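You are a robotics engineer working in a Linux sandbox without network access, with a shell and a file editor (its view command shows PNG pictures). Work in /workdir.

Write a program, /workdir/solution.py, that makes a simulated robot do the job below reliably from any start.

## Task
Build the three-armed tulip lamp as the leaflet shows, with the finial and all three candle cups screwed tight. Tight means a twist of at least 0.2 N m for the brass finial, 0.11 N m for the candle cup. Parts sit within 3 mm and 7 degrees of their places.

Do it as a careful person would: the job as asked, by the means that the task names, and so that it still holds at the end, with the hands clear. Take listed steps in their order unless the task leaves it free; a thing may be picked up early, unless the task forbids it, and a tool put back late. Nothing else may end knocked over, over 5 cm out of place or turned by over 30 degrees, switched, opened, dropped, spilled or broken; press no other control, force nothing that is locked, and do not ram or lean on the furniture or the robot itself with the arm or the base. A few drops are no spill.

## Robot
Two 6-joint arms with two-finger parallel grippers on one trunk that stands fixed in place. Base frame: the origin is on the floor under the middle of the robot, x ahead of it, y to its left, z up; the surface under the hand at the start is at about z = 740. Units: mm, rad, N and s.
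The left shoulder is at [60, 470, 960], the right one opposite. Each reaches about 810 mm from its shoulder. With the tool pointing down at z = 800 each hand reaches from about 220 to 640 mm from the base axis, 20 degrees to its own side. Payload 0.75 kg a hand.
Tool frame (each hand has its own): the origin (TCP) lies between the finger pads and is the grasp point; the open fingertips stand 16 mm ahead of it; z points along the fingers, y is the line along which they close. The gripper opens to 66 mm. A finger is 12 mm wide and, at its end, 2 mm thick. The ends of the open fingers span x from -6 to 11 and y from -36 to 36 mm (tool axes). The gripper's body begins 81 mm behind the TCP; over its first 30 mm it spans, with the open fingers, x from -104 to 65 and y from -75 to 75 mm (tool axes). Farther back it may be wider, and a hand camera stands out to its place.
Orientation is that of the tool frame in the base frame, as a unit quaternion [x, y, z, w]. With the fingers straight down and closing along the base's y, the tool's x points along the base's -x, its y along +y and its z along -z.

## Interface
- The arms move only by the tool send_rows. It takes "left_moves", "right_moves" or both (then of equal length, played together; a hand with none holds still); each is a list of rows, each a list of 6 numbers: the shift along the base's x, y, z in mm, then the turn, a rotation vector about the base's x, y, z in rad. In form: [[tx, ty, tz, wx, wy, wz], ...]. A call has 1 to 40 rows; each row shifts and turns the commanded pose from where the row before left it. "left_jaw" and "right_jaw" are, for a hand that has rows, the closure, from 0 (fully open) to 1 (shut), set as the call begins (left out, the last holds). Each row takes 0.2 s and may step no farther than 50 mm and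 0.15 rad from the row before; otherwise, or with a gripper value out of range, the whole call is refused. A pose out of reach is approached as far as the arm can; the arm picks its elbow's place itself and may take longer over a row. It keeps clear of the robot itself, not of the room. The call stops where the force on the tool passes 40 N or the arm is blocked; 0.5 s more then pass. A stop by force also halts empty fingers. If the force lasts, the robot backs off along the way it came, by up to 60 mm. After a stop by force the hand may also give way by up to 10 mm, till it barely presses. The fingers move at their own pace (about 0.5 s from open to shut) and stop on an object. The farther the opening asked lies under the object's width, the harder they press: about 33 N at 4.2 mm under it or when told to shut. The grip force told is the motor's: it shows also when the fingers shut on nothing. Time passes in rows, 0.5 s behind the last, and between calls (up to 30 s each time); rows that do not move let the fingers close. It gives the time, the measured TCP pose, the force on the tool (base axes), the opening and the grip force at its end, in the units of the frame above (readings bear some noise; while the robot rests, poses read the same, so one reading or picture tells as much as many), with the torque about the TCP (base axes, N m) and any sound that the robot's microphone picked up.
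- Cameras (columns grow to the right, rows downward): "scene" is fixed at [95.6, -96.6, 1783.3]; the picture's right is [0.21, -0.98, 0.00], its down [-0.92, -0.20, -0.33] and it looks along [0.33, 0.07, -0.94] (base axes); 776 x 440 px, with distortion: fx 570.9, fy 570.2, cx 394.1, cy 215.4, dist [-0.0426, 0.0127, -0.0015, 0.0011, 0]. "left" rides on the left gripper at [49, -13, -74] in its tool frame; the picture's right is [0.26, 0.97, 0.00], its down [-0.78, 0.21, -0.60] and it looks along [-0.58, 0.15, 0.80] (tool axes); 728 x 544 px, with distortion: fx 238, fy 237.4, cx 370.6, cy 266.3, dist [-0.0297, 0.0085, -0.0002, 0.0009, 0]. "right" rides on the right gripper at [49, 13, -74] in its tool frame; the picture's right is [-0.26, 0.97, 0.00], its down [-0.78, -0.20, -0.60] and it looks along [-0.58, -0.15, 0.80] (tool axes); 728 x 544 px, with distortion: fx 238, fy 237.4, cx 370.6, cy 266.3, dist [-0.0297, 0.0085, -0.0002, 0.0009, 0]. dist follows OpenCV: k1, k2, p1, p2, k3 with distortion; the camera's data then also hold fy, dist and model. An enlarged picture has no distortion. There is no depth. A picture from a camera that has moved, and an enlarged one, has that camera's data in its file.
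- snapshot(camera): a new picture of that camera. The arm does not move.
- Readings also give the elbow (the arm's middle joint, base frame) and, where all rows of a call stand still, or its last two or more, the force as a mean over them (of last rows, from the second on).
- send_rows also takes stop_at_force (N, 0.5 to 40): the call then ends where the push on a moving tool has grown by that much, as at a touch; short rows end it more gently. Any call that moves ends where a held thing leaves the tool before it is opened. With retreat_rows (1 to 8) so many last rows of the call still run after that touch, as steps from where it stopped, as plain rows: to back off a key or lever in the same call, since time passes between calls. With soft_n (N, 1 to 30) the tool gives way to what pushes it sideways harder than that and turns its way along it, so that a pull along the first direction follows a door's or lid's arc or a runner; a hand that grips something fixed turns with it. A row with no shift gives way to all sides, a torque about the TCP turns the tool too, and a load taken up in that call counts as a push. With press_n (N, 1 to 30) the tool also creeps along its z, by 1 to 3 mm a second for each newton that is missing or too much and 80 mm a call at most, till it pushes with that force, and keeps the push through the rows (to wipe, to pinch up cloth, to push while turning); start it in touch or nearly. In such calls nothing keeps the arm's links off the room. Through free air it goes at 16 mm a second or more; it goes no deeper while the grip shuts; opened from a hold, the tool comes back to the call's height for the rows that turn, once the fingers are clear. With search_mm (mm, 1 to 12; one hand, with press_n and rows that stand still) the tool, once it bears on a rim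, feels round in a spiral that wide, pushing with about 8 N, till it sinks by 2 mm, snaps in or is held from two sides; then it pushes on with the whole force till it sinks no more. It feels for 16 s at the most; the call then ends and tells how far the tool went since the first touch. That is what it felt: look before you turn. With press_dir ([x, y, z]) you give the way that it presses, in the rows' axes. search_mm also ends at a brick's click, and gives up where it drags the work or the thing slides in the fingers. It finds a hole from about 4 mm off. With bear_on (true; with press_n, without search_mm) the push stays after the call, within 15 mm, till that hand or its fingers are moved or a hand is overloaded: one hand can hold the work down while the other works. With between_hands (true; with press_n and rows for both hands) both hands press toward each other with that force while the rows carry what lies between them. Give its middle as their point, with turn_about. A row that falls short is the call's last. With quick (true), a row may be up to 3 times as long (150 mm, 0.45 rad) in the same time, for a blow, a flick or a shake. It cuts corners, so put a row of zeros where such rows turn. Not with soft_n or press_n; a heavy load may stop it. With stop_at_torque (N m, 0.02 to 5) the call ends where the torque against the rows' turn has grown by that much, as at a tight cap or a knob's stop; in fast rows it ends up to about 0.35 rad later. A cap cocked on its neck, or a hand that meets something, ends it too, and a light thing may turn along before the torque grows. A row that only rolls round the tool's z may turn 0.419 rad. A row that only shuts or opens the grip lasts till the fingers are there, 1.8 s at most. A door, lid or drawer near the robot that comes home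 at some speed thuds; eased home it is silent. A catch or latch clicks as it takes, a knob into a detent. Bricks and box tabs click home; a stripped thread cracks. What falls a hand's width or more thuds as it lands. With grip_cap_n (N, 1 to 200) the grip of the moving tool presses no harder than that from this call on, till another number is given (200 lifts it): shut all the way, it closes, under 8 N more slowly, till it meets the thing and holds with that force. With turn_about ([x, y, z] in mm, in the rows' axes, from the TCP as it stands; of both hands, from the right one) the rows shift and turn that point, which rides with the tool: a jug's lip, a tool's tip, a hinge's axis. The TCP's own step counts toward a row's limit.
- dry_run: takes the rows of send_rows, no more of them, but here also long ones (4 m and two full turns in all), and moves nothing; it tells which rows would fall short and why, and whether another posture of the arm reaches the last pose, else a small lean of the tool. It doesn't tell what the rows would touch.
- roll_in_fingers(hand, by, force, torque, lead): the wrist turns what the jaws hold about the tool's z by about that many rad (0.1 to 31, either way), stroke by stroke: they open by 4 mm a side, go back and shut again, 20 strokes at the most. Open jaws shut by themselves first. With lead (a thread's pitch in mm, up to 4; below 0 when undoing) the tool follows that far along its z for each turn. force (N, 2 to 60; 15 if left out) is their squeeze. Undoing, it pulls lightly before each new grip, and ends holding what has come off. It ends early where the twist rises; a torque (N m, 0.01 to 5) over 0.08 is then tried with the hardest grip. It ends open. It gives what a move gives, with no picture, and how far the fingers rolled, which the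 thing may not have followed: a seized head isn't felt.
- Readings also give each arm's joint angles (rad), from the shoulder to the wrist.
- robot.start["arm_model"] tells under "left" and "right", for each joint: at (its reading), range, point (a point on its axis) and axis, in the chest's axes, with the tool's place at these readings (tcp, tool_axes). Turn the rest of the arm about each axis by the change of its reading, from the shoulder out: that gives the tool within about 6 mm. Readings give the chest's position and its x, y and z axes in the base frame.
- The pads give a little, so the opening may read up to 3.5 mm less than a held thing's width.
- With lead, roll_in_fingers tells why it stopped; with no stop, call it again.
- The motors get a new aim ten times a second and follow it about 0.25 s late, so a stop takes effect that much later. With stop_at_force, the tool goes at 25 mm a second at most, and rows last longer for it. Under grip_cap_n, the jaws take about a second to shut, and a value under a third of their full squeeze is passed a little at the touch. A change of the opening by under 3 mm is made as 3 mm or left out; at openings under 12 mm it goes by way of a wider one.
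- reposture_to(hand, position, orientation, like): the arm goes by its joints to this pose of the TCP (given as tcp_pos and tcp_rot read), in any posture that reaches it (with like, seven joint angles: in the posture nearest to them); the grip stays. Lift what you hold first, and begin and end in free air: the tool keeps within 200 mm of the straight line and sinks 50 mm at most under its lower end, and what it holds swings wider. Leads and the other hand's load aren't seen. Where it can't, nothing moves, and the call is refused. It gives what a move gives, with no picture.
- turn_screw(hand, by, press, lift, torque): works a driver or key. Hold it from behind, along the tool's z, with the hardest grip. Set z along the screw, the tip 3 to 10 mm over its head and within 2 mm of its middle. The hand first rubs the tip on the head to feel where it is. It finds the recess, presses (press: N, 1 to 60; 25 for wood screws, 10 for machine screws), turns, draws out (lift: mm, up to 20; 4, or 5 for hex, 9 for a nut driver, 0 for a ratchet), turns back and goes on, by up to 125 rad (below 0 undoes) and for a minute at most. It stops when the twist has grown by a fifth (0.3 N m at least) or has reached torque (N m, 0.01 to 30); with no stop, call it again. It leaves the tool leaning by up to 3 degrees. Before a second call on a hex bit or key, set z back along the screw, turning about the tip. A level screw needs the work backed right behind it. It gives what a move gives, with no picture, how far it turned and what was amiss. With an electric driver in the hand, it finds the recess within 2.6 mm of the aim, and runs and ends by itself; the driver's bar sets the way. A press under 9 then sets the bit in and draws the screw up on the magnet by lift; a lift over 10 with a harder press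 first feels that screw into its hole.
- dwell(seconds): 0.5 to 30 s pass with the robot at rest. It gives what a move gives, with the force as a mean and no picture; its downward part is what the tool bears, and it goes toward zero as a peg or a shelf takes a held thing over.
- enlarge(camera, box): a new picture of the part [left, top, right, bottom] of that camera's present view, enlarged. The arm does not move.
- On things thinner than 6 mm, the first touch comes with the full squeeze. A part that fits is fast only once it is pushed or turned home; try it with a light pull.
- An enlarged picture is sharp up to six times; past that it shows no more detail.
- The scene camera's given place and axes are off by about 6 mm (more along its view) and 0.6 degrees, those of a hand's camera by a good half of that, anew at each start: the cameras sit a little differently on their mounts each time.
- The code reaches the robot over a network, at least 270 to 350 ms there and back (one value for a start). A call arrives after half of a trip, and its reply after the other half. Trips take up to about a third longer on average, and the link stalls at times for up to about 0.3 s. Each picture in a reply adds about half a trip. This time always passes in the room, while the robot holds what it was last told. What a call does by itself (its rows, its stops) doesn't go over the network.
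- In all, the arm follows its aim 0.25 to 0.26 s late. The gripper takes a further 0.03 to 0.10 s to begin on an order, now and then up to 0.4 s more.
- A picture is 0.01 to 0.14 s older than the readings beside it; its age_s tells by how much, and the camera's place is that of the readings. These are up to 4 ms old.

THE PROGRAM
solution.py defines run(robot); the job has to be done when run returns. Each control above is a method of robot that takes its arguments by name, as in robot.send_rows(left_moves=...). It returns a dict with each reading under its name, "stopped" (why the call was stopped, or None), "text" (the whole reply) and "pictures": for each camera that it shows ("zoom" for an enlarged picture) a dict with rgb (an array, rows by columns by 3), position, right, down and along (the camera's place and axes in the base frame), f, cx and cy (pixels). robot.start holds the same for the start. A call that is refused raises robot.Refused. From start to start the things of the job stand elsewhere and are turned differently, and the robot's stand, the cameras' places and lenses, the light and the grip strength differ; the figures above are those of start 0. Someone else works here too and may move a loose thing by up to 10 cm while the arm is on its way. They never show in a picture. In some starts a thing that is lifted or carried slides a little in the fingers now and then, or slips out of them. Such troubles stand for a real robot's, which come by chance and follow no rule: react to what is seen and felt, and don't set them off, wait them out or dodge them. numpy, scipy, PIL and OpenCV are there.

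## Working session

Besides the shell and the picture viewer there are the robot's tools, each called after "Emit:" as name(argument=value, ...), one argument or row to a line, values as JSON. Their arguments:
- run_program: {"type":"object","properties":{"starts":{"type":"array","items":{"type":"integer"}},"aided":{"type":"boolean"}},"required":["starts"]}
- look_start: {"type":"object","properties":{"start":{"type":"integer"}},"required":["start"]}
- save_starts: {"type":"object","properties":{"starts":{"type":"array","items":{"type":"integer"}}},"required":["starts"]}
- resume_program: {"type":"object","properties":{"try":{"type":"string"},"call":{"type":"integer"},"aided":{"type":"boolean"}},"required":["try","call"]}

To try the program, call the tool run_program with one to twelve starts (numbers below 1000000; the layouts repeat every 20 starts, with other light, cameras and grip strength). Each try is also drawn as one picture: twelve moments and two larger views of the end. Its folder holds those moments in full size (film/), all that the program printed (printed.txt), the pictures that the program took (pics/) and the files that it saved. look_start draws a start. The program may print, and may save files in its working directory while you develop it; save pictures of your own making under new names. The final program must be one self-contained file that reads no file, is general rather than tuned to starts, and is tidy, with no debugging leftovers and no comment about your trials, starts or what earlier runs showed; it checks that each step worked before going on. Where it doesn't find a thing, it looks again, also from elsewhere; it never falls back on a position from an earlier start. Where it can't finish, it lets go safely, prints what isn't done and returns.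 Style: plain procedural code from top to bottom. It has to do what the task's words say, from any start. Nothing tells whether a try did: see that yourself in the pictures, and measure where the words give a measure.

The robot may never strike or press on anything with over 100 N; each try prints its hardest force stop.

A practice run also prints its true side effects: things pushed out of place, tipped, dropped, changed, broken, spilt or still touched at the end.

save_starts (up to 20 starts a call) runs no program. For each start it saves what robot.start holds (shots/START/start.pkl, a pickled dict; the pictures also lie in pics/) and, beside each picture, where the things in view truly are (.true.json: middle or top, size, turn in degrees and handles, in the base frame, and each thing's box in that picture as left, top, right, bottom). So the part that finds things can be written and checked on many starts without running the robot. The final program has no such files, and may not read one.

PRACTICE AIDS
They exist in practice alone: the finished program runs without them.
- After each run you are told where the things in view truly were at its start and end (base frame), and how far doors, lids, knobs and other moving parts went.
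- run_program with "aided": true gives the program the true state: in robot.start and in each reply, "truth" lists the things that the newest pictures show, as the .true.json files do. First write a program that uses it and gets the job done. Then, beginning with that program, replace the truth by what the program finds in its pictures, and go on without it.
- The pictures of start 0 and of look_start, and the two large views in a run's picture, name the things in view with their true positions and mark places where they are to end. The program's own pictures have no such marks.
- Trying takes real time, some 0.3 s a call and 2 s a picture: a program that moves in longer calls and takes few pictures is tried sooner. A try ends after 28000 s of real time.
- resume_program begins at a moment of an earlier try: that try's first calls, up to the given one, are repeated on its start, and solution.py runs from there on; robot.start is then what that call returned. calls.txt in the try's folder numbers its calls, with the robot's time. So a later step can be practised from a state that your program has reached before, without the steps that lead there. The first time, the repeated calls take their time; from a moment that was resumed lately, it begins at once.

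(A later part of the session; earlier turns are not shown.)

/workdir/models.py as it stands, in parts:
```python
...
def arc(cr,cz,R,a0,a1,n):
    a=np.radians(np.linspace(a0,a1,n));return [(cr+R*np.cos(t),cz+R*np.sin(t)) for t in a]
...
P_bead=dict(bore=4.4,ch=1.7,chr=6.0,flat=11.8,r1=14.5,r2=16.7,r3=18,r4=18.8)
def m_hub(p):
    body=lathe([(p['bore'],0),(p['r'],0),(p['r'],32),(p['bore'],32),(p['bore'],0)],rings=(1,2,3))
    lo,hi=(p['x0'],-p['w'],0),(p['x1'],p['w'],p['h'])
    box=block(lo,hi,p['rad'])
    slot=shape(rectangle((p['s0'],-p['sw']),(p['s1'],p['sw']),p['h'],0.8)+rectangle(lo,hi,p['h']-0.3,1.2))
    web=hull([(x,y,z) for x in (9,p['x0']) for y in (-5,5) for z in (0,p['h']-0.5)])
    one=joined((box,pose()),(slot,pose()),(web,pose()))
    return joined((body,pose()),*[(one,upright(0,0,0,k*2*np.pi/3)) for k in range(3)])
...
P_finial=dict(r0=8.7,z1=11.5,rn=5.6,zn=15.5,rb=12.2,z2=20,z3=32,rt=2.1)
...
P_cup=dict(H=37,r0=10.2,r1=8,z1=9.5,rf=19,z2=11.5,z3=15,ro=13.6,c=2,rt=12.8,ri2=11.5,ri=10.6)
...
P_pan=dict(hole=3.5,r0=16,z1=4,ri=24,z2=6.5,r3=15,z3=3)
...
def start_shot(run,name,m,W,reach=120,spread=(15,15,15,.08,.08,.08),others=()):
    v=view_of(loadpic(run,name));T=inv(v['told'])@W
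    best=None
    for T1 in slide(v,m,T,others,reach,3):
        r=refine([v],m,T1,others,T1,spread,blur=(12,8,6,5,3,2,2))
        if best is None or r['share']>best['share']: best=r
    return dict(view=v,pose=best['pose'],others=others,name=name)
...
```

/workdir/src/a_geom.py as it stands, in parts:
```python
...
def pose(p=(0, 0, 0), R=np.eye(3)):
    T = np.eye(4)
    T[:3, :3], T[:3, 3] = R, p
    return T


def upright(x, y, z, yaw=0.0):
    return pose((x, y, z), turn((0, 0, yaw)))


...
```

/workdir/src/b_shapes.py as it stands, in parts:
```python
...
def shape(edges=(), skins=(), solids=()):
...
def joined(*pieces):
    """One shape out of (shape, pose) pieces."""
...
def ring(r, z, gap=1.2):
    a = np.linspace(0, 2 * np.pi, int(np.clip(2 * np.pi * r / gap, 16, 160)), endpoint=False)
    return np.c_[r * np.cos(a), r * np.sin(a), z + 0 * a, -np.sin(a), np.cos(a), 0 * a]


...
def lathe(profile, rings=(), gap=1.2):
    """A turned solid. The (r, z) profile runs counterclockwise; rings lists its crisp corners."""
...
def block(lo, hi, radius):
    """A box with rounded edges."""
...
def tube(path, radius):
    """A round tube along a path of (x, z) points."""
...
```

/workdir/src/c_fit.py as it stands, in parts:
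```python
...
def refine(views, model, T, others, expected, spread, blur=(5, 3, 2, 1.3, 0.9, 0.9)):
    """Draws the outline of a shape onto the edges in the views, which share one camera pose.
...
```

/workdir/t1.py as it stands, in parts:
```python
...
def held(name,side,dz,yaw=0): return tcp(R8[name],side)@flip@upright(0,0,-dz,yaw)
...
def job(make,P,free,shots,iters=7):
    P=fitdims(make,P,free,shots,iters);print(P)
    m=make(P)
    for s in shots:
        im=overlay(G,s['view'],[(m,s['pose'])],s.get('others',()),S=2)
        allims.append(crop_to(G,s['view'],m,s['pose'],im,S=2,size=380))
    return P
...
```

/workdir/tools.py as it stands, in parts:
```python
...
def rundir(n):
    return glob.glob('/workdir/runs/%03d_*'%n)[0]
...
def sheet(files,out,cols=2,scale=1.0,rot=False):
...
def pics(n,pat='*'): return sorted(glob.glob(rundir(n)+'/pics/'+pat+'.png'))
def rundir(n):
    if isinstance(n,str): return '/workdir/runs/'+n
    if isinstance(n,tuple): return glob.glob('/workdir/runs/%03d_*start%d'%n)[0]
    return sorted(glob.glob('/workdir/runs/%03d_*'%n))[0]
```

View /workdir/v/a.png

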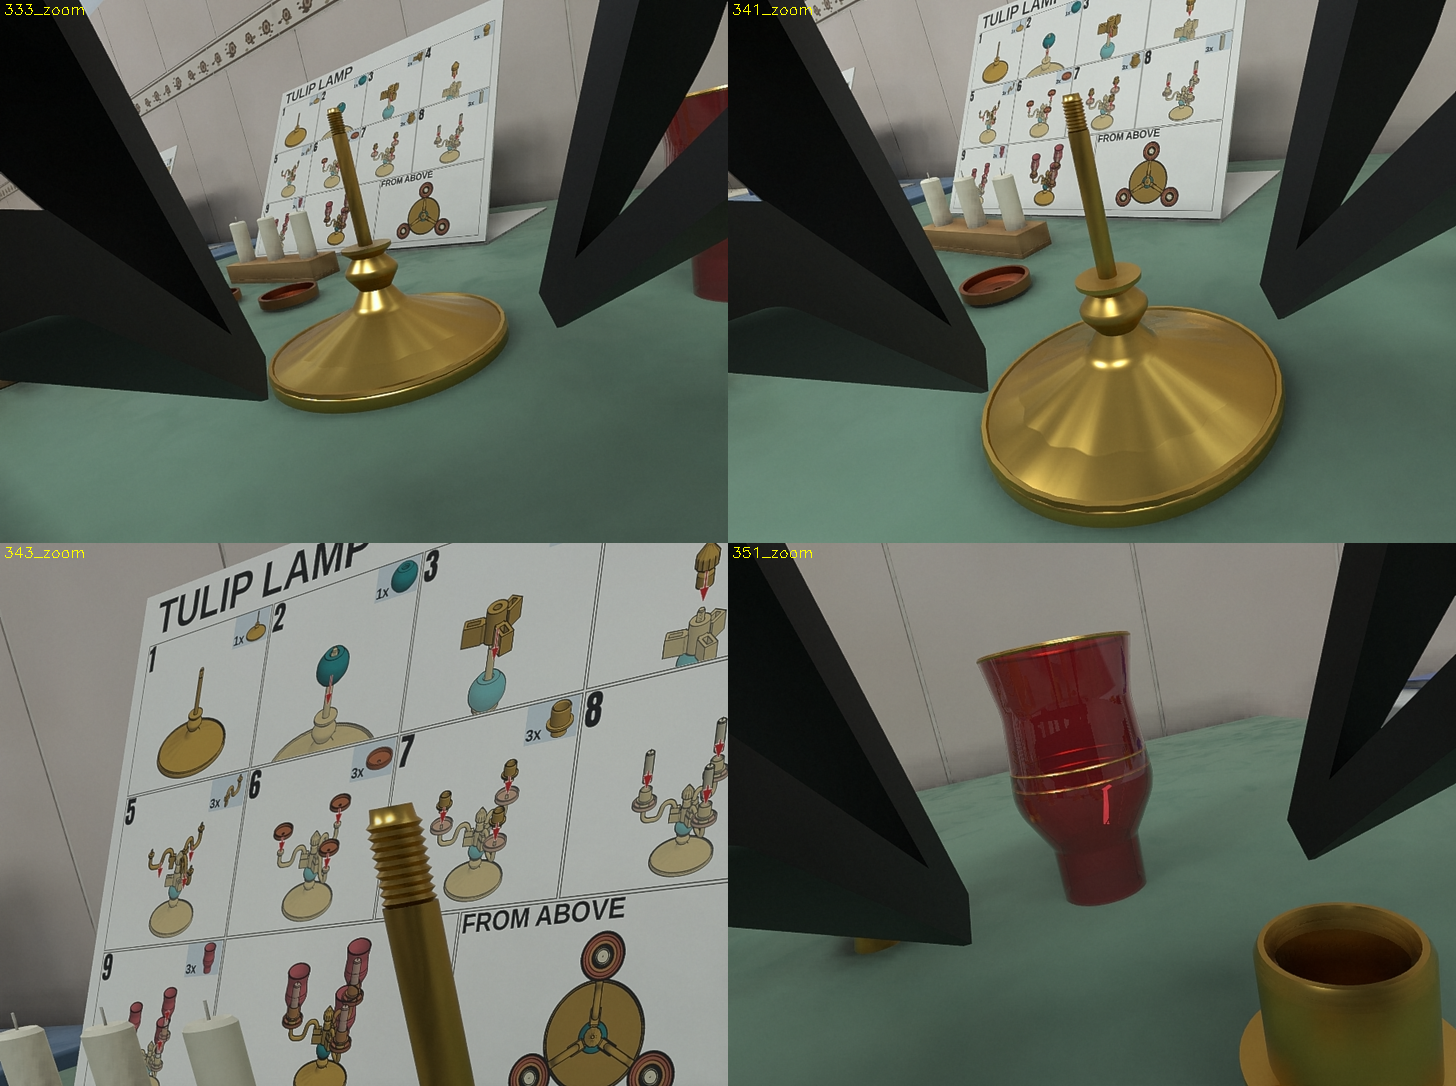

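View /workdir/v/b.png

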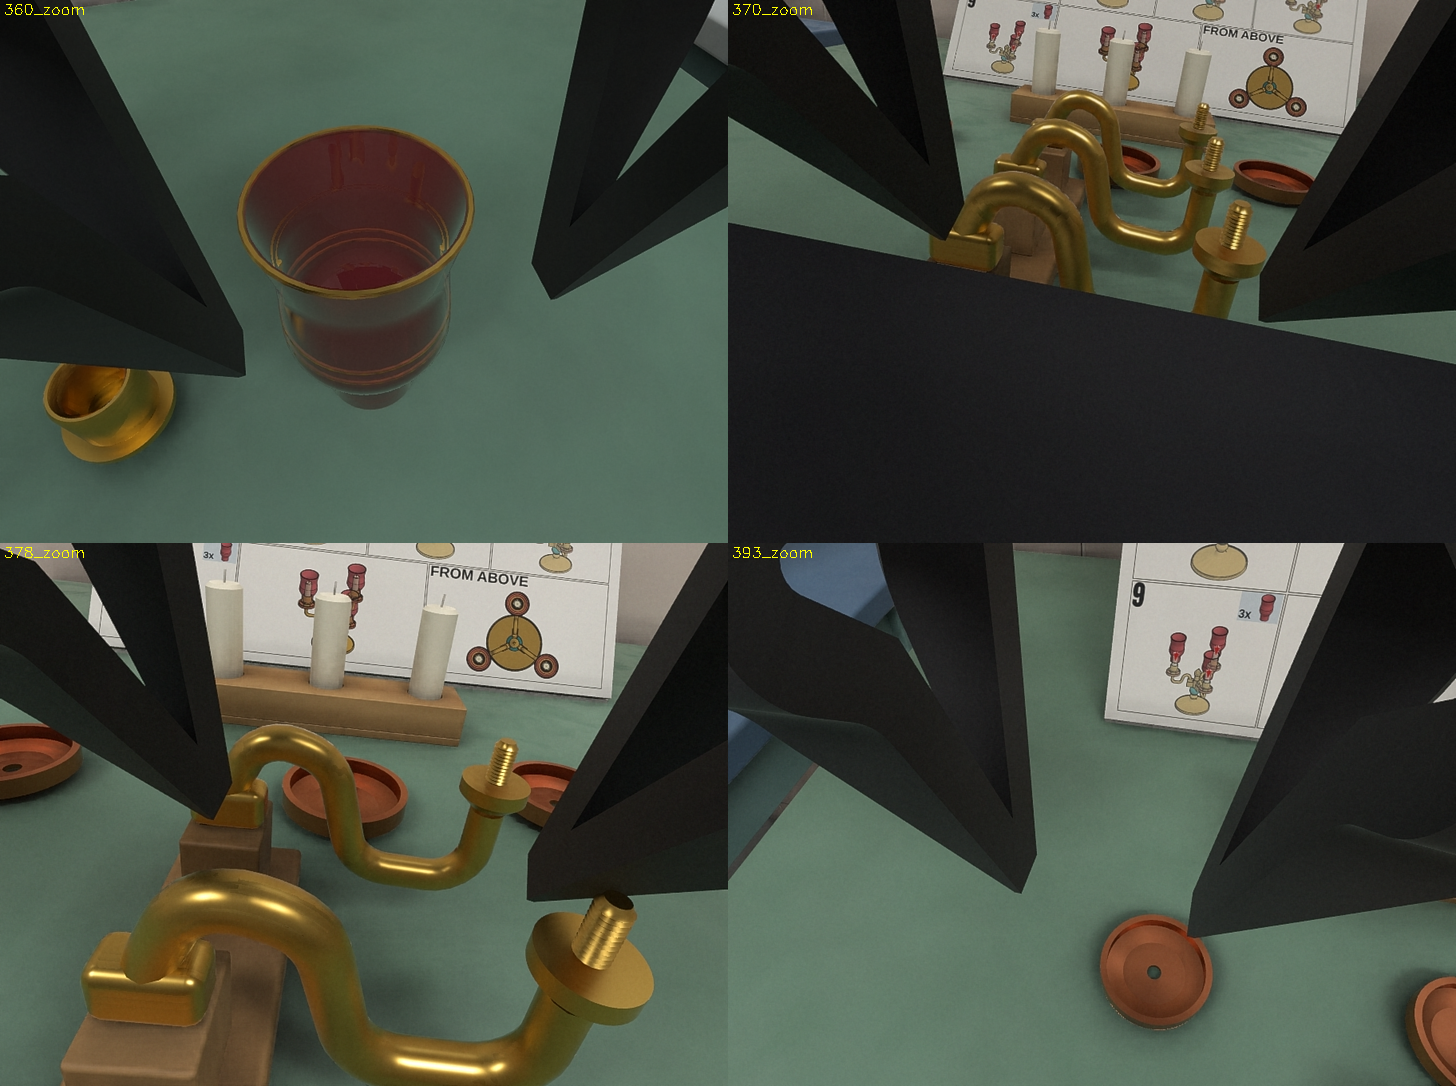

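```bash
cd /workdir && cat >> models.py <<'EOF'
def m_foot(p):
    return lathe([(0,0),(68,0),(68,p['h1']),(p['r2'],p['h2']),(p['r3'],p['h2']),(p['r3']-0.5,p['h2']-1),(48,p['h4']),(p['r5'],p['h5']),(p['r6'],p['h6']),(p['r7'],p['h7']),(p['r8'],p['h8']),
      (p['r9'],p['h9']-1.5),(p['r9'],p['h9']),(4,p['h9']),(4,120),(p['rt'],120.5),(p['rt'],130.8),(p['r10'],132),(0,132)],rings=(1,12,17),gap=1.5)
P_foot=dict(h1=5,r2=66,h2=8,r3=64,h4=13,r5=11,h5=31,r6=7,h6=38,r7=13,h7=45,r8=8,h8=51,r9=13,h9=57,rt=3.7,r10=2.9)
SZ=[0,20,27,35,43,52,62,72,82,91]
def m_shade(p):
    out=[(p['r%d'%z],z) for z in SZ]+[(p['r98'],98)]
    body=lathe([(0,0)]+out+[(0,98)],rings=(1,),gap=1.6)
    body['solids']=[]
    rim=lathe([(p['ri'],p['zr']),(29.5,p['zr']),(29.5,100),(p['ri'],100),(p['ri'],p['zr'])])
    rim=lathe(arc(p['rc'],p['zc'],p['rr'],-90,270,9))
    return joined((body,pose()),(rim,pose()))
P_shade=dict(r0=16.5,r20=16.5,r27=20,r35=24.5,r43=27,r52=27,r62=26,r72=25,r82=25,r91=26.5,r98=28.5,ri=27.5,zr=98,rc=28.5,zc=99,rr=1.0)
def spline(pts,gap=1.2):
    from scipy.interpolate import CubicSpline
    pts=np.array(pts,float);t=np.r_[0,np.cumsum(np.linalg.norm(np.diff(pts,axis=0),axis=1))]
    return CubicSpline(t,pts)(np.linspace(0,t[-1],int(t[-1]/gap)))
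def m_arm(p):
    # origin: middle of the head's underside; x toward the stud
    ten=block((-p['tl'],-p['tw'],-p['th']),(p['tl'],p['tw'],0),p['tr'])
    head=block((-p['hl'],-p['hw'],0),(p['hl'],p['hw'],p['hh']),p['hr'])
    L=p['L']
    path=[(p['x0'],p['hh']-1)]+[(p['x%d'%i],p['z%d'%i]) for i in range(1,11)]+[(L,p['ze'])]
    tb=tube(spline(path),p['r'])
    z=p['zc']
    col=lathe([(0,z-p['c2']),(p['r2'],z-p['c2']),(9,z-p['c1']),(9,z),(p['rs'],z),(p['rs'],z+p['hs']-0.8),(p['rs']-0.8,z+p['hs']),(0,z+p['hs'])],rings=(2,3,6))
    return joined((ten,pose()),(head,pose()),(tb,pose()),(col,pose((L,0,0))))
P_arm=dict(tl=7,tw=3,th=18,tr=1.2,hl=10,hw=6,hh=10,hr=1.8,L=71,x0=0,x1=3,z1=17,x2=10,z2=23,x3=19,z3=24,x4=28,z4=19,x5=33,z5=9,x6=36,z6=-3,x7=42,z7=-12,x8=53,z8=-15,x9=64,z9=-12,x10=70,z10=-3,ze=12,r=4,zc=20,c1=3,c2=6,r2=4.5,rs=2.8,hs=13)
EOF
cat > t2.py <<'EOF'
from t1 import *
z0=[os.path.basename(f)[:-4] for f in pics((9,0),'*zoom')];z20=[os.path.basename(f)[:-4] for f in pics((9,20),'*zoom')]
m=m_foot(P_foot);W=upright(390,-103,740)
job(m_foot,P_foot,[k for k in P_foot if k not in('r3',)],[start_shot((9,20),n,m,W,60) for n in z20[:2]]+[start_shot((9,0),z0[1],m,W,60),start_shot(5,'038_zoom',m,W,60)],9)
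m=m_shade(P_shade);W=upright(496,-455,740)
job(m_shade,P_shade,[k for k in P_shade if k not in('ri','zr','rc','zc')],[start_shot((9,20),n,m,W,60) for n in z20[3:5]]+[start_shot((9,0),z0[3],m,W,60),start_shot(5,'058_zoom',m,W,60)],9)
m=m_hub(P_hub)
def best(run,n,m,Ws,reach=100):
    ss=[start_shot(run,n,m,W,reach) for W in Ws]
    return max(ss,key=lambda s:refine([s['view']],m,s['pose'],(),s['pose'],(9,9,9,.1,.1,.1),(3,2))['share'])
yaws=np.radians(np.arange(0,120,15))
job(m_hub,P_hub,list(P_hub),[best(8,n,m,[held(n,'right',40,y) for y in yaws]) for n in ['068_zoom','077_zoom','065_zoom']]+[best(5,'019_zoom',m,[upright(286,-383,740,y) for y in yaws])],9)
sheet(allims,'v/a.png',4,1,True)
EOF
python3 t2.py
```

```text
h1=4.02(0.31) r2=64.42(0.52) h2=6.88(0.25) h4=13.34(0.43) r5=12.54(0.59) h5=27.91(0.66) r6=8.88(0.45) h6=37.18(0.63) r7=15.29(0.13) h7=44.65(0.24) r8=8.79(0.49) h8=51.21(0.48) r9=14.51(0.10) h9=58.12(0.14) rt=3.61(0.14) r10=3.78(0.33)
share [0.73 0.77 0.77 0.78]
{'h1': 4.02, 'r2': 64.42, 'h2': 6.88, 'r3': 64, 'h4': 13.34, 'r5': 12.54, 'h5': 27.91, 'r6': 8.88, 'h6': 37.18, 'r7': 15.29, 'h7': 44.65, 'r8': 8.79, 'h8': 51.21, 'r9': 14.51, 'h9': 58.12, 'rt': 3.61, 'r10': 3.78}
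r0=16.78(0.11) r20=17.21(0.18) r27=19.60(0.26) r35=24.37(0.19) r43=27.45(0.12) r52=27.40(0.13) r62=25.53(0.18) r72=24.81(0.17) r82=24.97(0.17) r91=26.75(0.17) r98=28.71(0.09) rr=0.01(0.03)
share [0.67 0.5  0.65 0.66]
{'r0': 16.78, 'r20': 17.21, 'r27': 19.6, 'r35': 24.37, 'r43': 27.45, 'r52': 27.4, 'r62': 25.53, 'r72': 24.81, 'r82': 24.97, 'r91': 26.75, 'r98': 28.71, 'ri': 27.5, 'zr': 98, 'rc': 28.5, 'zc': 99, 'rr': 0.01}
bore=4.09(0.10) r=11.35(0.05) x0=14.25(0.06) x1=35.81(0.07) w=7.02(0.03) h=20.68(0.05) rad=0.40(0.10) s0=17.39(0.14) s1=32.78(0.14) sw=3.46(0.05)
share [0.55 0.7  0.71 0.72]
{'bore': 4.09, 'r': 11.35, 'x0': 14.25, 'x1': 35.81, 'w': 7.02, 'h': 20.68, 'rad': 0.4, 's0': 17.39, 's1': 32.78, 'sw': 3.46}
```

View /workdir/v/a.png

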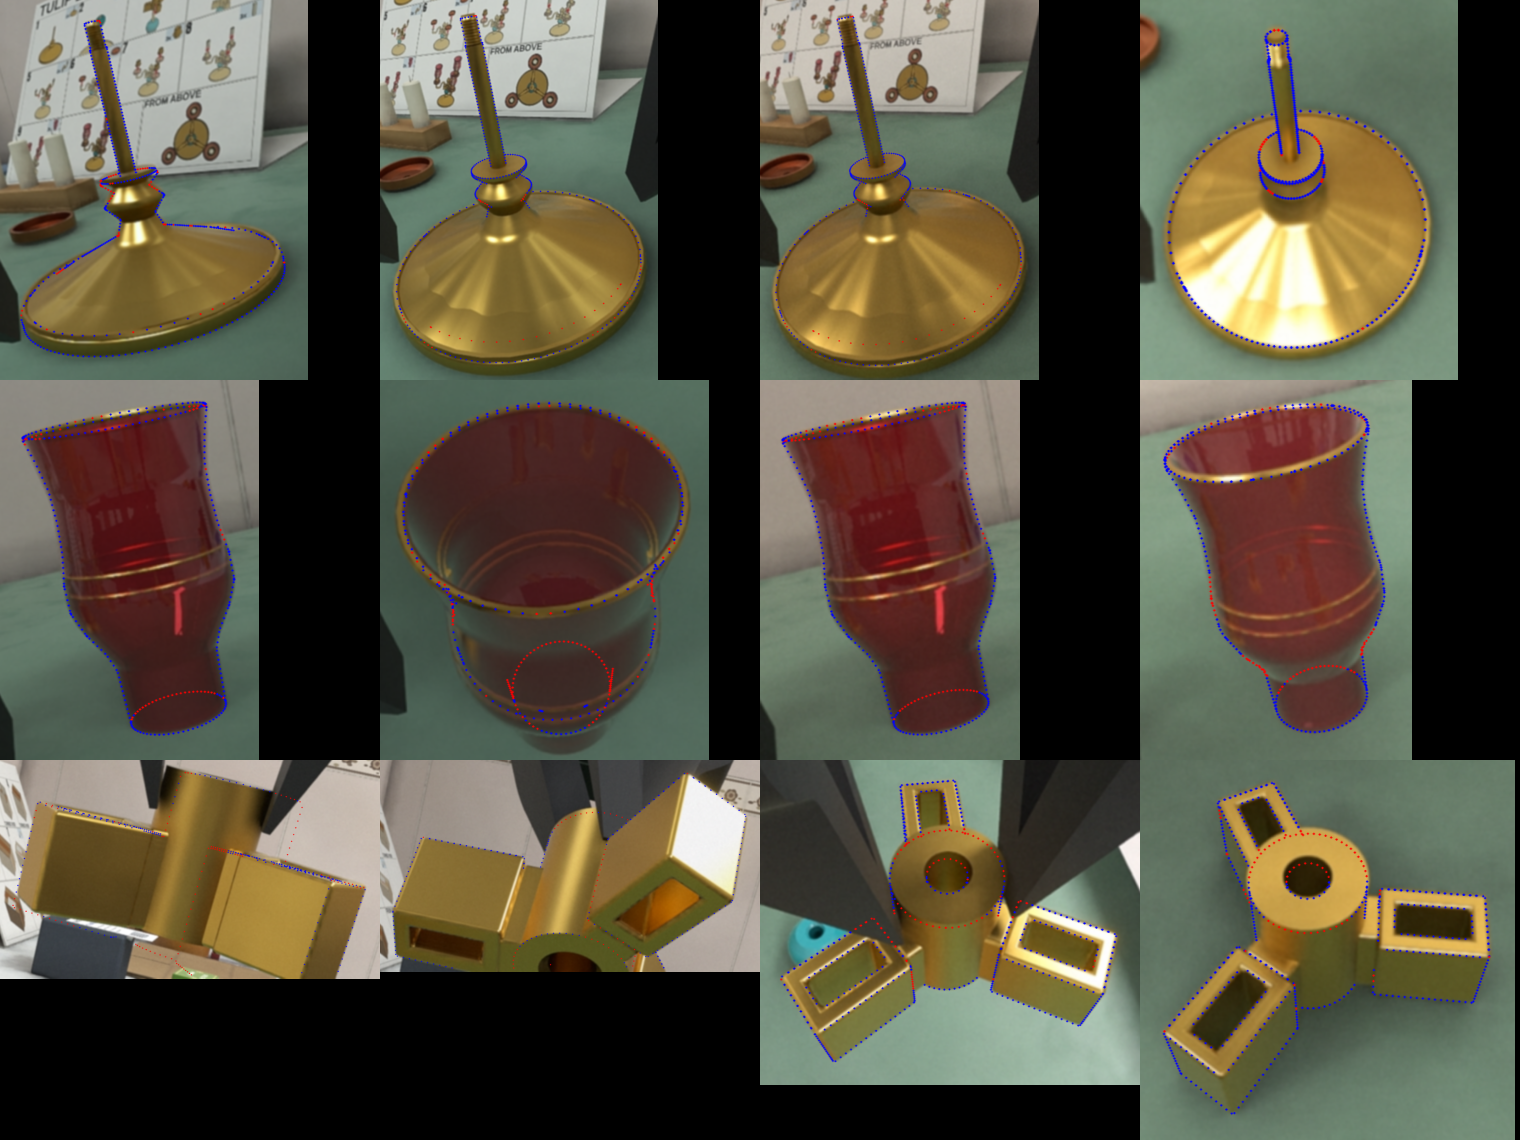

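```bash
cd /workdir && python3 -c "
from tools import *
a=cv2.imread(pics((9,20),'*zoom')[1])[::-1,::-1][290:540,240:570]
b=cv2.imread(pics((9,20),'*zoom')[0])[::-1,::-1][210:430,255:545]
c=cv2.imread(rundir(8)+'/pics/215_zoom.png')[::-1,::-1]
d=cv2.imread(rundir(8)+'/pics/210_right.png')[::-1,::-1][230:480,200:530]
ims=[cv2.resize(i,(728,int(i.shape[0]*728/i.shape[1])),interpolation=cv2.INTER_CUBIC) for i in (a,b,c,d)]
sheet(ims,'v/a.png',2)
"
```

```text
(no output)
```

View /workdir/v/a.png

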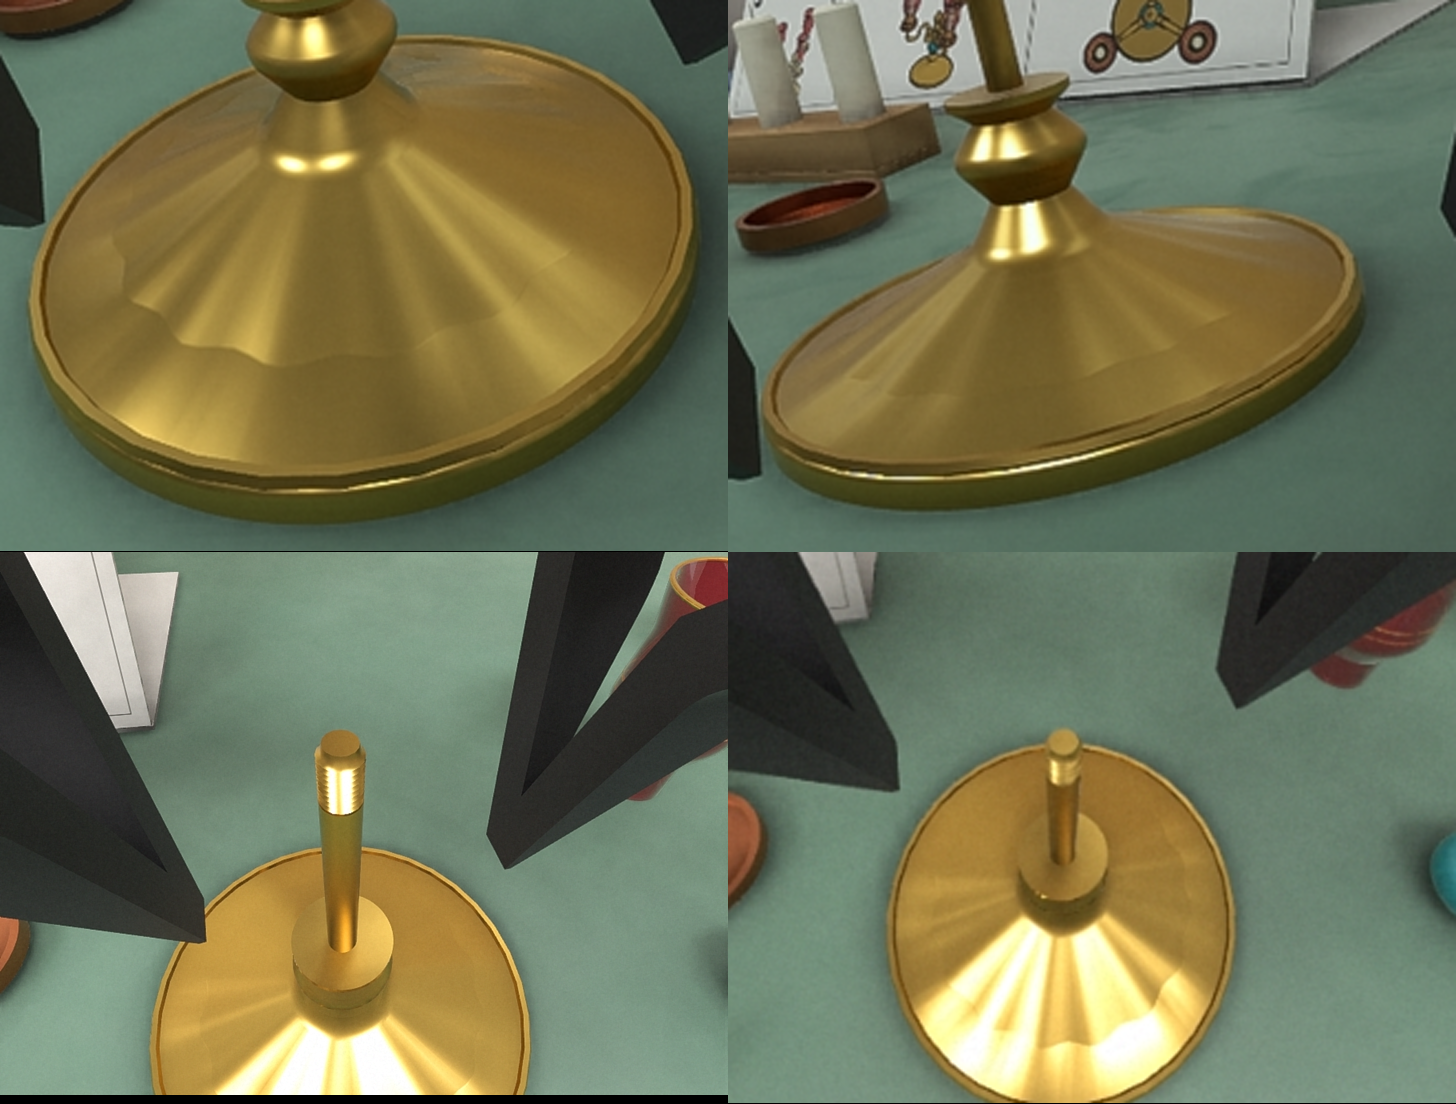

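```bash
cd /workdir && cat >> models.py <<'EOF'
def m_foot(p):
    body=lathe([(0,0),(68,0),(68,p['h1']),(66,p['h2']),(48,p['h4']),(p['r5'],p['h5']),(p['r6'],p['h6']),(p['r7'],p['h7']),(p['r8'],p['h8']),
      (p['r9'],p['h9']-1.5),(p['r9'],p['h9']),(4,p['h9']),(4,p['ht']),(p['rt'],p['ht']+.5),(p['rt'],130),(p['r10'],130.5),(p['r10'],132),(0,132)],rings=(1,10,16),gap=1.5)
    lip=shape([ring(p['l0'],p['lz'],2),ring(p['l1'],p['lz'],2)])
    return joined((body,pose()),(lip,pose()))
P_foot=dict(h1=5,h2=7,h4=13,r5=13,h5=28,r6=9,h6=37,r7=15,h7=44.6,r8=9,h8=51.5,r9=14.3,h9=58,rt=3.7,r10=3.2,ht=118,l0=64.5,l1=66.6,lz=8.5)
def m_shade(p):
    out=[(p['r%d'%z],z) for z in SZ]+[(p['r98'],98)]
    body=lathe(out+[(r-2,z) for r,z in out[::-1]]+out[:1],gap=1.6)
    skin=lathe([(0,0)]+out,rings=(1,),gap=1.6);skin['solids']=body['solids']
    rim=lathe(arc(p['rc'],p['zc'],p['rr'],-90,270,9))
    belly=shape([ring(p['b0r'],p['b0z'],1.6),ring(p['b1r'],p['b1z'],1.6)])
    return joined((skin,pose()),(rim,pose()),(belly,pose()))
P_shade=dict(r0=16.8,r20=17,r27=19.6,r35=24.4,r43=27.4,r52=27.4,r62=25.6,r72=24.8,r82=25,r91=26.7,r98=28.5,rc=28.6,zc=99.1,rr=0.9,b0r=27.8,b0z=44,b1r=27.7,b1z=50)
P_hub=dict(bore=4.3,r=11,x0=13.8,x1=34.75,w=6.8,h=20,rad=0.5,s0=16.9,s1=31.8,sw=3.36)
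P_bead.update({'bore': 4.31, 'ch': 1.53, 'chr': 5.73, 'flat': 11.63, 'r1': 14.13, 'r2': 16.85, 'r3': 18.31, 'r4': 18.92})
P_finial.update(r0=9,z1=13,rn=6,zn=17,rb=12.2,z2=22.3,z3=33.5,rt=2.05)
P_cup.update(H=38,r0=11,r1=8.5,z1=9,z2=13,z3=16,ro=14,c=2,rt=13,ri2=11.9,ri=10.7)
P_pan.update(hole=3.4,r0=16,z1=4,ri=24,z2=5.6,r3=13,z3=3)
EOF
cat > t2.py <<'EOF'
from t1 import *
z0=[os.path.basename(f)[:-4] for f in pics((9,0),'*zoom')];z20=[os.path.basename(f)[:-4] for f in pics((9,20),'*zoom')]
def best(run,n,m,Ws,reach=100,spread=(15,15,15,.08,.08,.08)):
    ss=[start_shot(run,n,m,W,reach,spread) for W in Ws]
    return max(ss,key=lambda s:refine([s['view']],m,s['pose'],(),s['pose'],(9,9,9,.1,.1,.1),(3,2))['share'])
if __name__=='__main__':
    m=m_foot(P_foot);W=upright(390,-103,740)
    job(m_foot,P_foot,list(P_foot),[start_shot((9,20),n,m,W,60) for n in z20[:2]]+[start_shot(8,'215_zoom',m,upright(429,-45,740),60),start_shot(5,'038_zoom',m,W,60)],9)
    m=m_shade(P_shade);W=upright(496,-455,740)
    job(m_shade,P_shade,[k for k in P_shade if k not in('rr','rc','zc')],[start_shot((9,20),n,m,W,60) for n in z20[3:5]]+[start_shot((9,0),z0[3],m,W,60),start_shot(5,'058_zoom',m,W,60)],9)
    m=m_hub(P_hub)
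    yaws=np.radians(np.arange(0,120,15))
    job(m_hub,P_hub,[k for k in P_hub if k!='r'],[best(8,n,m,[held(n,'right',40,y) for y in yaws]) for n in ['071_zoom','077_zoom','065_zoom']]+[best(5,'019_zoom',m,[upright(286,-383,740,y) for y in yaws])],9)
    sheet(allims,'v/a.png',4,1,True)
EOF
python3 t2.py
```

```text
h1=3.15(0.39) h2=6.74(0.22) h4=12.61(0.56) r5=15.21(0.76) h5=25.30(0.90) r6=9.24(0.34) h6=35.87(0.57) r7=15.01(0.10) h7=45.45(0.31) r8=9.00(0.44) h8=53.72(0.49) r9=14.05(0.07) h9=59.94(0.15) rt=3.88(0.07) r10=3.05(0.09) ht=119.22(0.65) l0=65.60(0.08) l1=65.64(0.08) lz=6.98(0.12)
share [0.79 0.83 0.75 0.76]
{'h1': 3.15, 'h2': 6.74, 'h4': 12.61, 'r5': 15.21, 'h5': 25.3, 'r6': 9.24, 'h6': 35.87, 'r7': 15.01, 'h7': 45.45, 'r8': 9.0, 'h8': 53.72, 'r9': 14.05, 'h9': 59.94, 'rt': 3.88, 'r10': 3.05, 'ht': 119.22, 'l0': 65.6, 'l1': 65.64, 'lz': 6.98}
r0=16.76(0.19) r20=17.30(0.20) r27=19.14(0.31) r35=24.42(0.22) r43=27.87(0.13) r52=27.04(0.20) r62=26.46(0.14) r72=25.56(0.20) r82=25.55(0.23) r91=27.36(0.19) r98=29.11(0.26) b0r=27.89(0.13) b0z=45.46(0.19) b1r=28.29(0.12) b1z=51.55(0.17)
share [0.57 0.56 0.53 0.67]
{'r0': 16.76, 'r20': 17.3, 'r27': 19.14, 'r35': 24.42, 'r43': 27.87, 'r52': 27.04, 'r62': 26.46, 'r72': 25.56, 'r82': 25.55, 'r91': 27.36, 'r98': 29.11, 'rc': 28.6, 'zc': 99.1, 'rr': 0.9, 'b0r': 27.89, 'b0z': 45.46, 'b1r': 28.29, 'b1z': 51.55}
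bore=4.45(0.07) x0=13.63(0.06) x1=34.20(0.09) w=6.72(0.03) h=19.74(0.06) rad=0.42(0.09) s0=16.60(0.13) s1=31.29(0.13) sw=3.30(0.05)
share [0.57 0.72 0.8  0.82]
{'bore': 4.45, 'r': 11, 'x0': 13.63, 'x1': 34.2, 'w': 6.72, 'h': 19.74, 'rad': 0.42, 's0': 16.6, 's1': 31.29, 'sw': 3.3}
```

View /workdir/v/a.png

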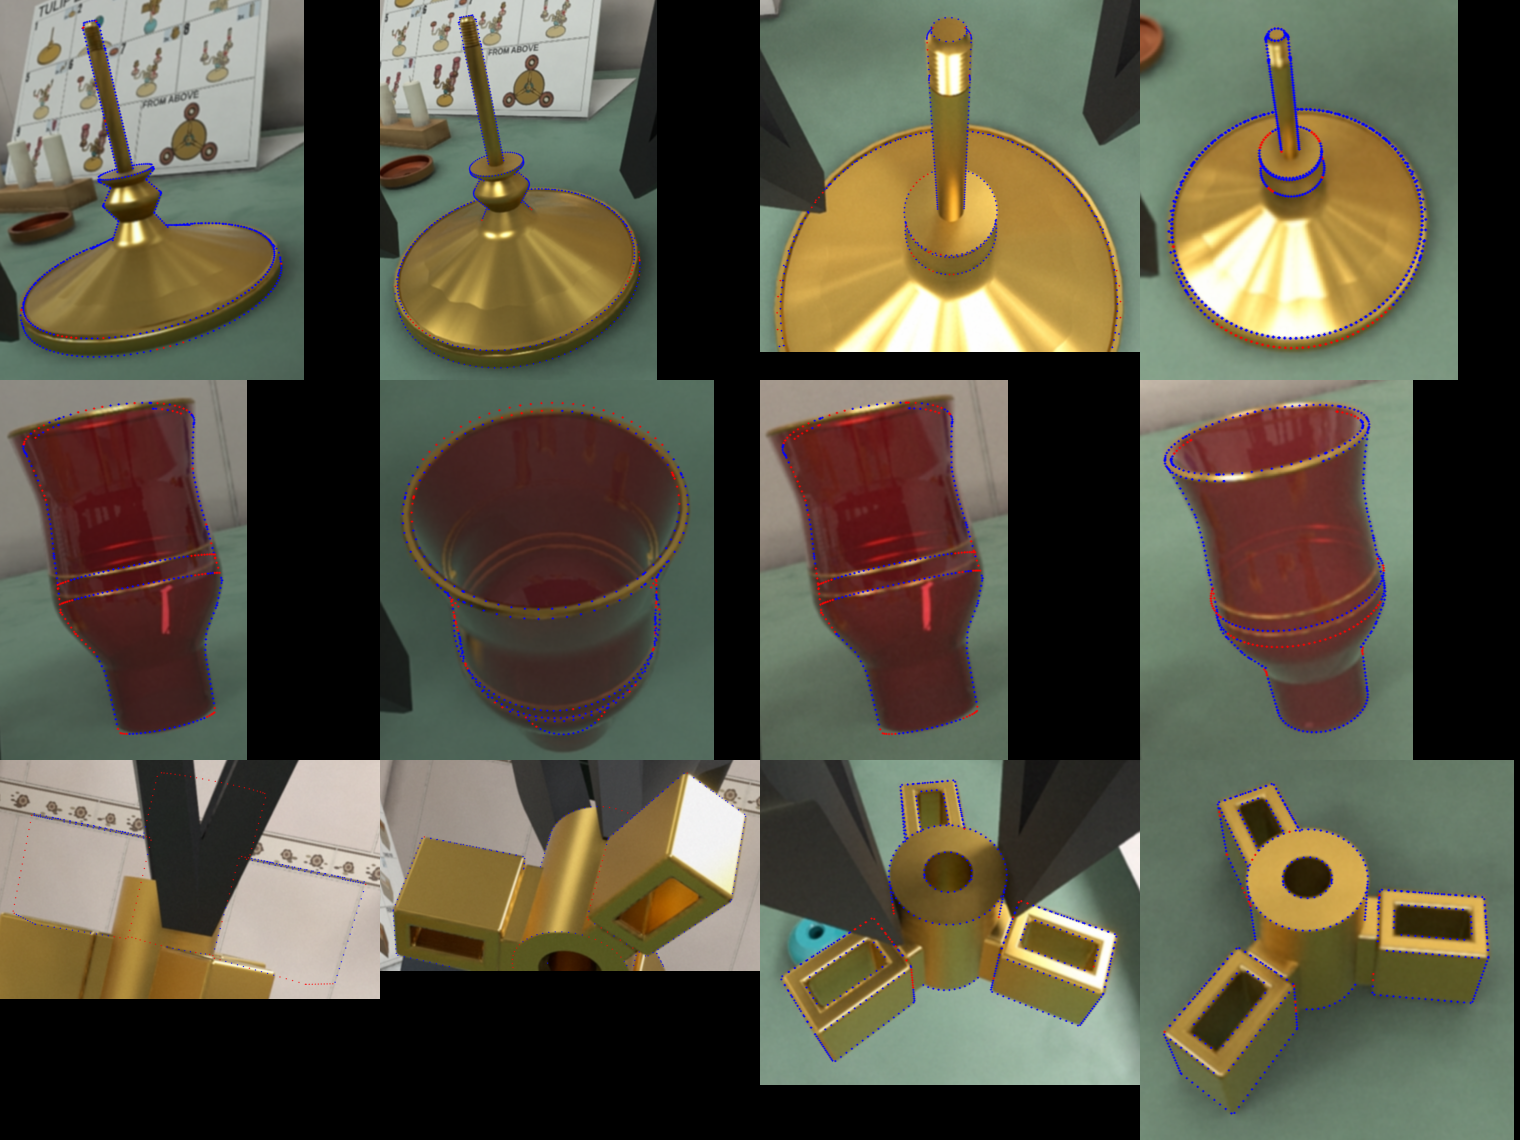

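```bash
cd /workdir && cat > t3.py <<'EOF'
from tools import *
def chroma(rgb):
    im=cv2.GaussianBlur(rgb.astype(np.float32),(0,0),1.0)+6
    return np.log(im[...,0]/im[...,1]),np.log(im[...,2]/im[...,1]),im[...,1]
H=np.zeros((2,300,300))
for s in range(20):
    out=[]
    for c in('left','right'):
        rgb=cv2.imread('shots/%d/pics/000_%s.png'%(s,c))[...,::-1]
        a,b,g=chroma(rgb)
        m=(a<-0.1)&(a>-0.5)&(b<0.02)&(b>-0.35)&(g>60)
        ta,tb,tg=np.median(a[m]),np.median(b[m]),np.median(g[m])
        dark=(g<60)&(abs(a)<.25)&(abs(b)<.25)
        out.append('%.2f %.2f %3d (%.2f) fing %.2f %.2f %d'%(ta,tb,tg,m.mean(),np.median(a[dark]),np.median(b[dark]),np.median(g[dark])))
    print(s,' | '.join(out))
EOF
python3 t3.py
```

```text
0 -0.23 -0.12 126 (0.31) fing -0.02 -0.01 35 | -0.18 -0.16 127 (0.41) fing 0.03 -0.07 33
1 -0.23 -0.12 134 (0.33) fing -0.02 -0.01 38 | -0.23 -0.14 146 (0.43) fing -0.01 -0.04 40
2 -0.14 -0.17 173 (0.31) fing 0.09 -0.08 47 | -0.28 -0.09 125 (0.35) fing -0.07 0.02 34
3 -0.24 -0.14 106 (0.29) fing -0.02 -0.05 28 | -0.23 -0.15 102 (0.27) fing -0.01 -0.04 33
4 -0.28 -0.11 135 (0.30) fing -0.07 0.00 39 | -0.18 -0.19 103 (0.34) fing 0.04 -0.11 28
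5 -0.22 -0.10 138 (0.35) fing 0.00 0.01 37 | -0.24 -0.11 138 (0.42) fing -0.03 -0.01 36
6 -0.23 -0.13 133 (0.35) fing -0.01 -0.04 39 | -0.21 -0.14 120 (0.37) fing 0.01 -0.04 32
7 -0.20 -0.15 124 (0.31) fing 0.01 -0.05 34 | -0.21 -0.15 148 (0.42) fing 0.01 -0.06 37
8 -0.16 -0.19 127 (0.32) fing 0.06 -0.10 34 | -0.18 -0.16 143 (0.42) fing 0.04 -0.07 37
9 -0.22 -0.15 134 (0.35) fing -0.00 -0.05 37 | -0.24 -0.14 113 (0.28) fing -0.02 -0.03 34
10 -0.25 -0.12 118 (0.34) fing -0.03 -0.02 31 | -0.21 -0.13 136 (0.34) fing 0.01 -0.01 39
11 -0.12 -0.22 133 (0.26) fing 0.11 -0.13 36 | -0.21 -0.14 124 (0.35) fing 0.00 -0.04 34
12 -0.20 -0.17 153 (0.34) fing 0.02 -0.07 42 | -0.18 -0.18 138 (0.38) fing 0.05 -0.09 36
13 -0.20 -0.18 119 (0.28) fing 0.02 -0.08 35 | -0.25 -0.16 125 (0.40) fing -0.04 -0.06 34
14 -0.20 -0.16 152 (0.32) fing 0.02 -0.06 45 | -0.20 -0.17 153 (0.38) fing 0.01 -0.07 42
15 -0.24 -0.16 135 (0.30) fing -0.02 -0.06 36 | -0.21 -0.14 124 (0.35) fing 0.01 -0.03 35
16 -0.21 -0.10 122 (0.34) fing 0.00 -0.01 32 | -0.22 -0.15 139 (0.38) fing -0.01 -0.04 39
17 -0.22 -0.13 128 (0.36) fing -0.01 -0.03 33 | -0.20 -0.14 125 (0.44) fing 0.02 -0.04 35
18 -0.22 -0.14 119 (0.37) fing -0.00 -0.05 32 | -0.20 -0.16 120 (0.35) fing 0.01 -0.07 35
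19 -0.21 -0.14 137 (0.34) fing 0.01 -0.04 35 | -0.21 -0.16 134 (0.42) fing 0.00 -0.06 36
```

```bash
cd /workdir && cat > t3.py <<'EOF'
from tools import *
def table(rgb):
    im=cv2.GaussianBlur(rgb.astype(np.float32),(0,0),1.0)+6
    a,b,g=np.log(im[...,0]/im[...,1]),np.log(im[...,2]/im[...,1]),im[...,1]
    m=(a<-0.08)&(a>-0.45)&(b<0)&(b>-0.35)&(g>70)
    return np.median(im[m],0)-6
def step(x,w): return np.clip(0.5+x/(2*w),0,1)
def members(rgb,tab):
    im=cv2.GaussianBlur(rgb.astype(np.float32)*(np.array([104,130,112])/tab).astype(np.float32),(0,0),0.8)+6
    a,b,g=np.log(im[...,0]/im[...,1]),np.log(im[...,2]/im[...,1]),im[...,1]
    brass=step(-b-0.42,0.15)*step(-b-0.9*a-0.05,0.12)
    brass=np.maximum(brass,step(im[...,0]-235,15)*step(-b-0.08,0.05))
    copper=step(a-0.15,0.12)*step(-b-0.15,0.08)*step(b+0.9*a+0.35,0.12)
    ruby=step(a-0.12,0.12)*step(b+0.22,0.08)
    turq=step(-a-0.5,0.15)*step(b+0.12,0.06)
    wax=step(0.12-abs(a),0.05)*step(0.2-abs(b+0.05),0.05)*step(g-110,20)
    return brass,copper,ruby,turq,wax
fs=[('shots/2/pics/000_left.png',)*2,('shots/4/pics/000_right.png',)*2,(rundir(8)+'/pics/149_zoom.png',rundir(8)+'/pics/000_right.png'),(pics((9,20),'*zoom')[4],rundir((9,20))+'/pics/000_right.png'),(pics((9,20),'*zoom')[6],rundir((9,20))+'/pics/000_left.png'),(rundir(8)+'/pics/255_zoom.png',rundir(8)+'/pics/000_left.png')]
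ims=[]
for f,t in fs:
    rgb=cv2.imread(f)[...,::-1];M=members(rgb,table(cv2.imread(t)[...,::-1]))
    o=np.dstack([np.maximum(M[3],M[4]*.6)+M[1],np.maximum(M[0],M[4]*.6)+M[3],np.maximum.reduce([M[0],M[2],M[4]*.6])])
    ims+=[rgb[...,::-1].copy(),(np.clip(o,0,1)*255).astype(np.uint8)]
sheet(ims,'v/a.png',4,0.55,True)
EOF
python3 t3.py
```

```text
(no output)
```

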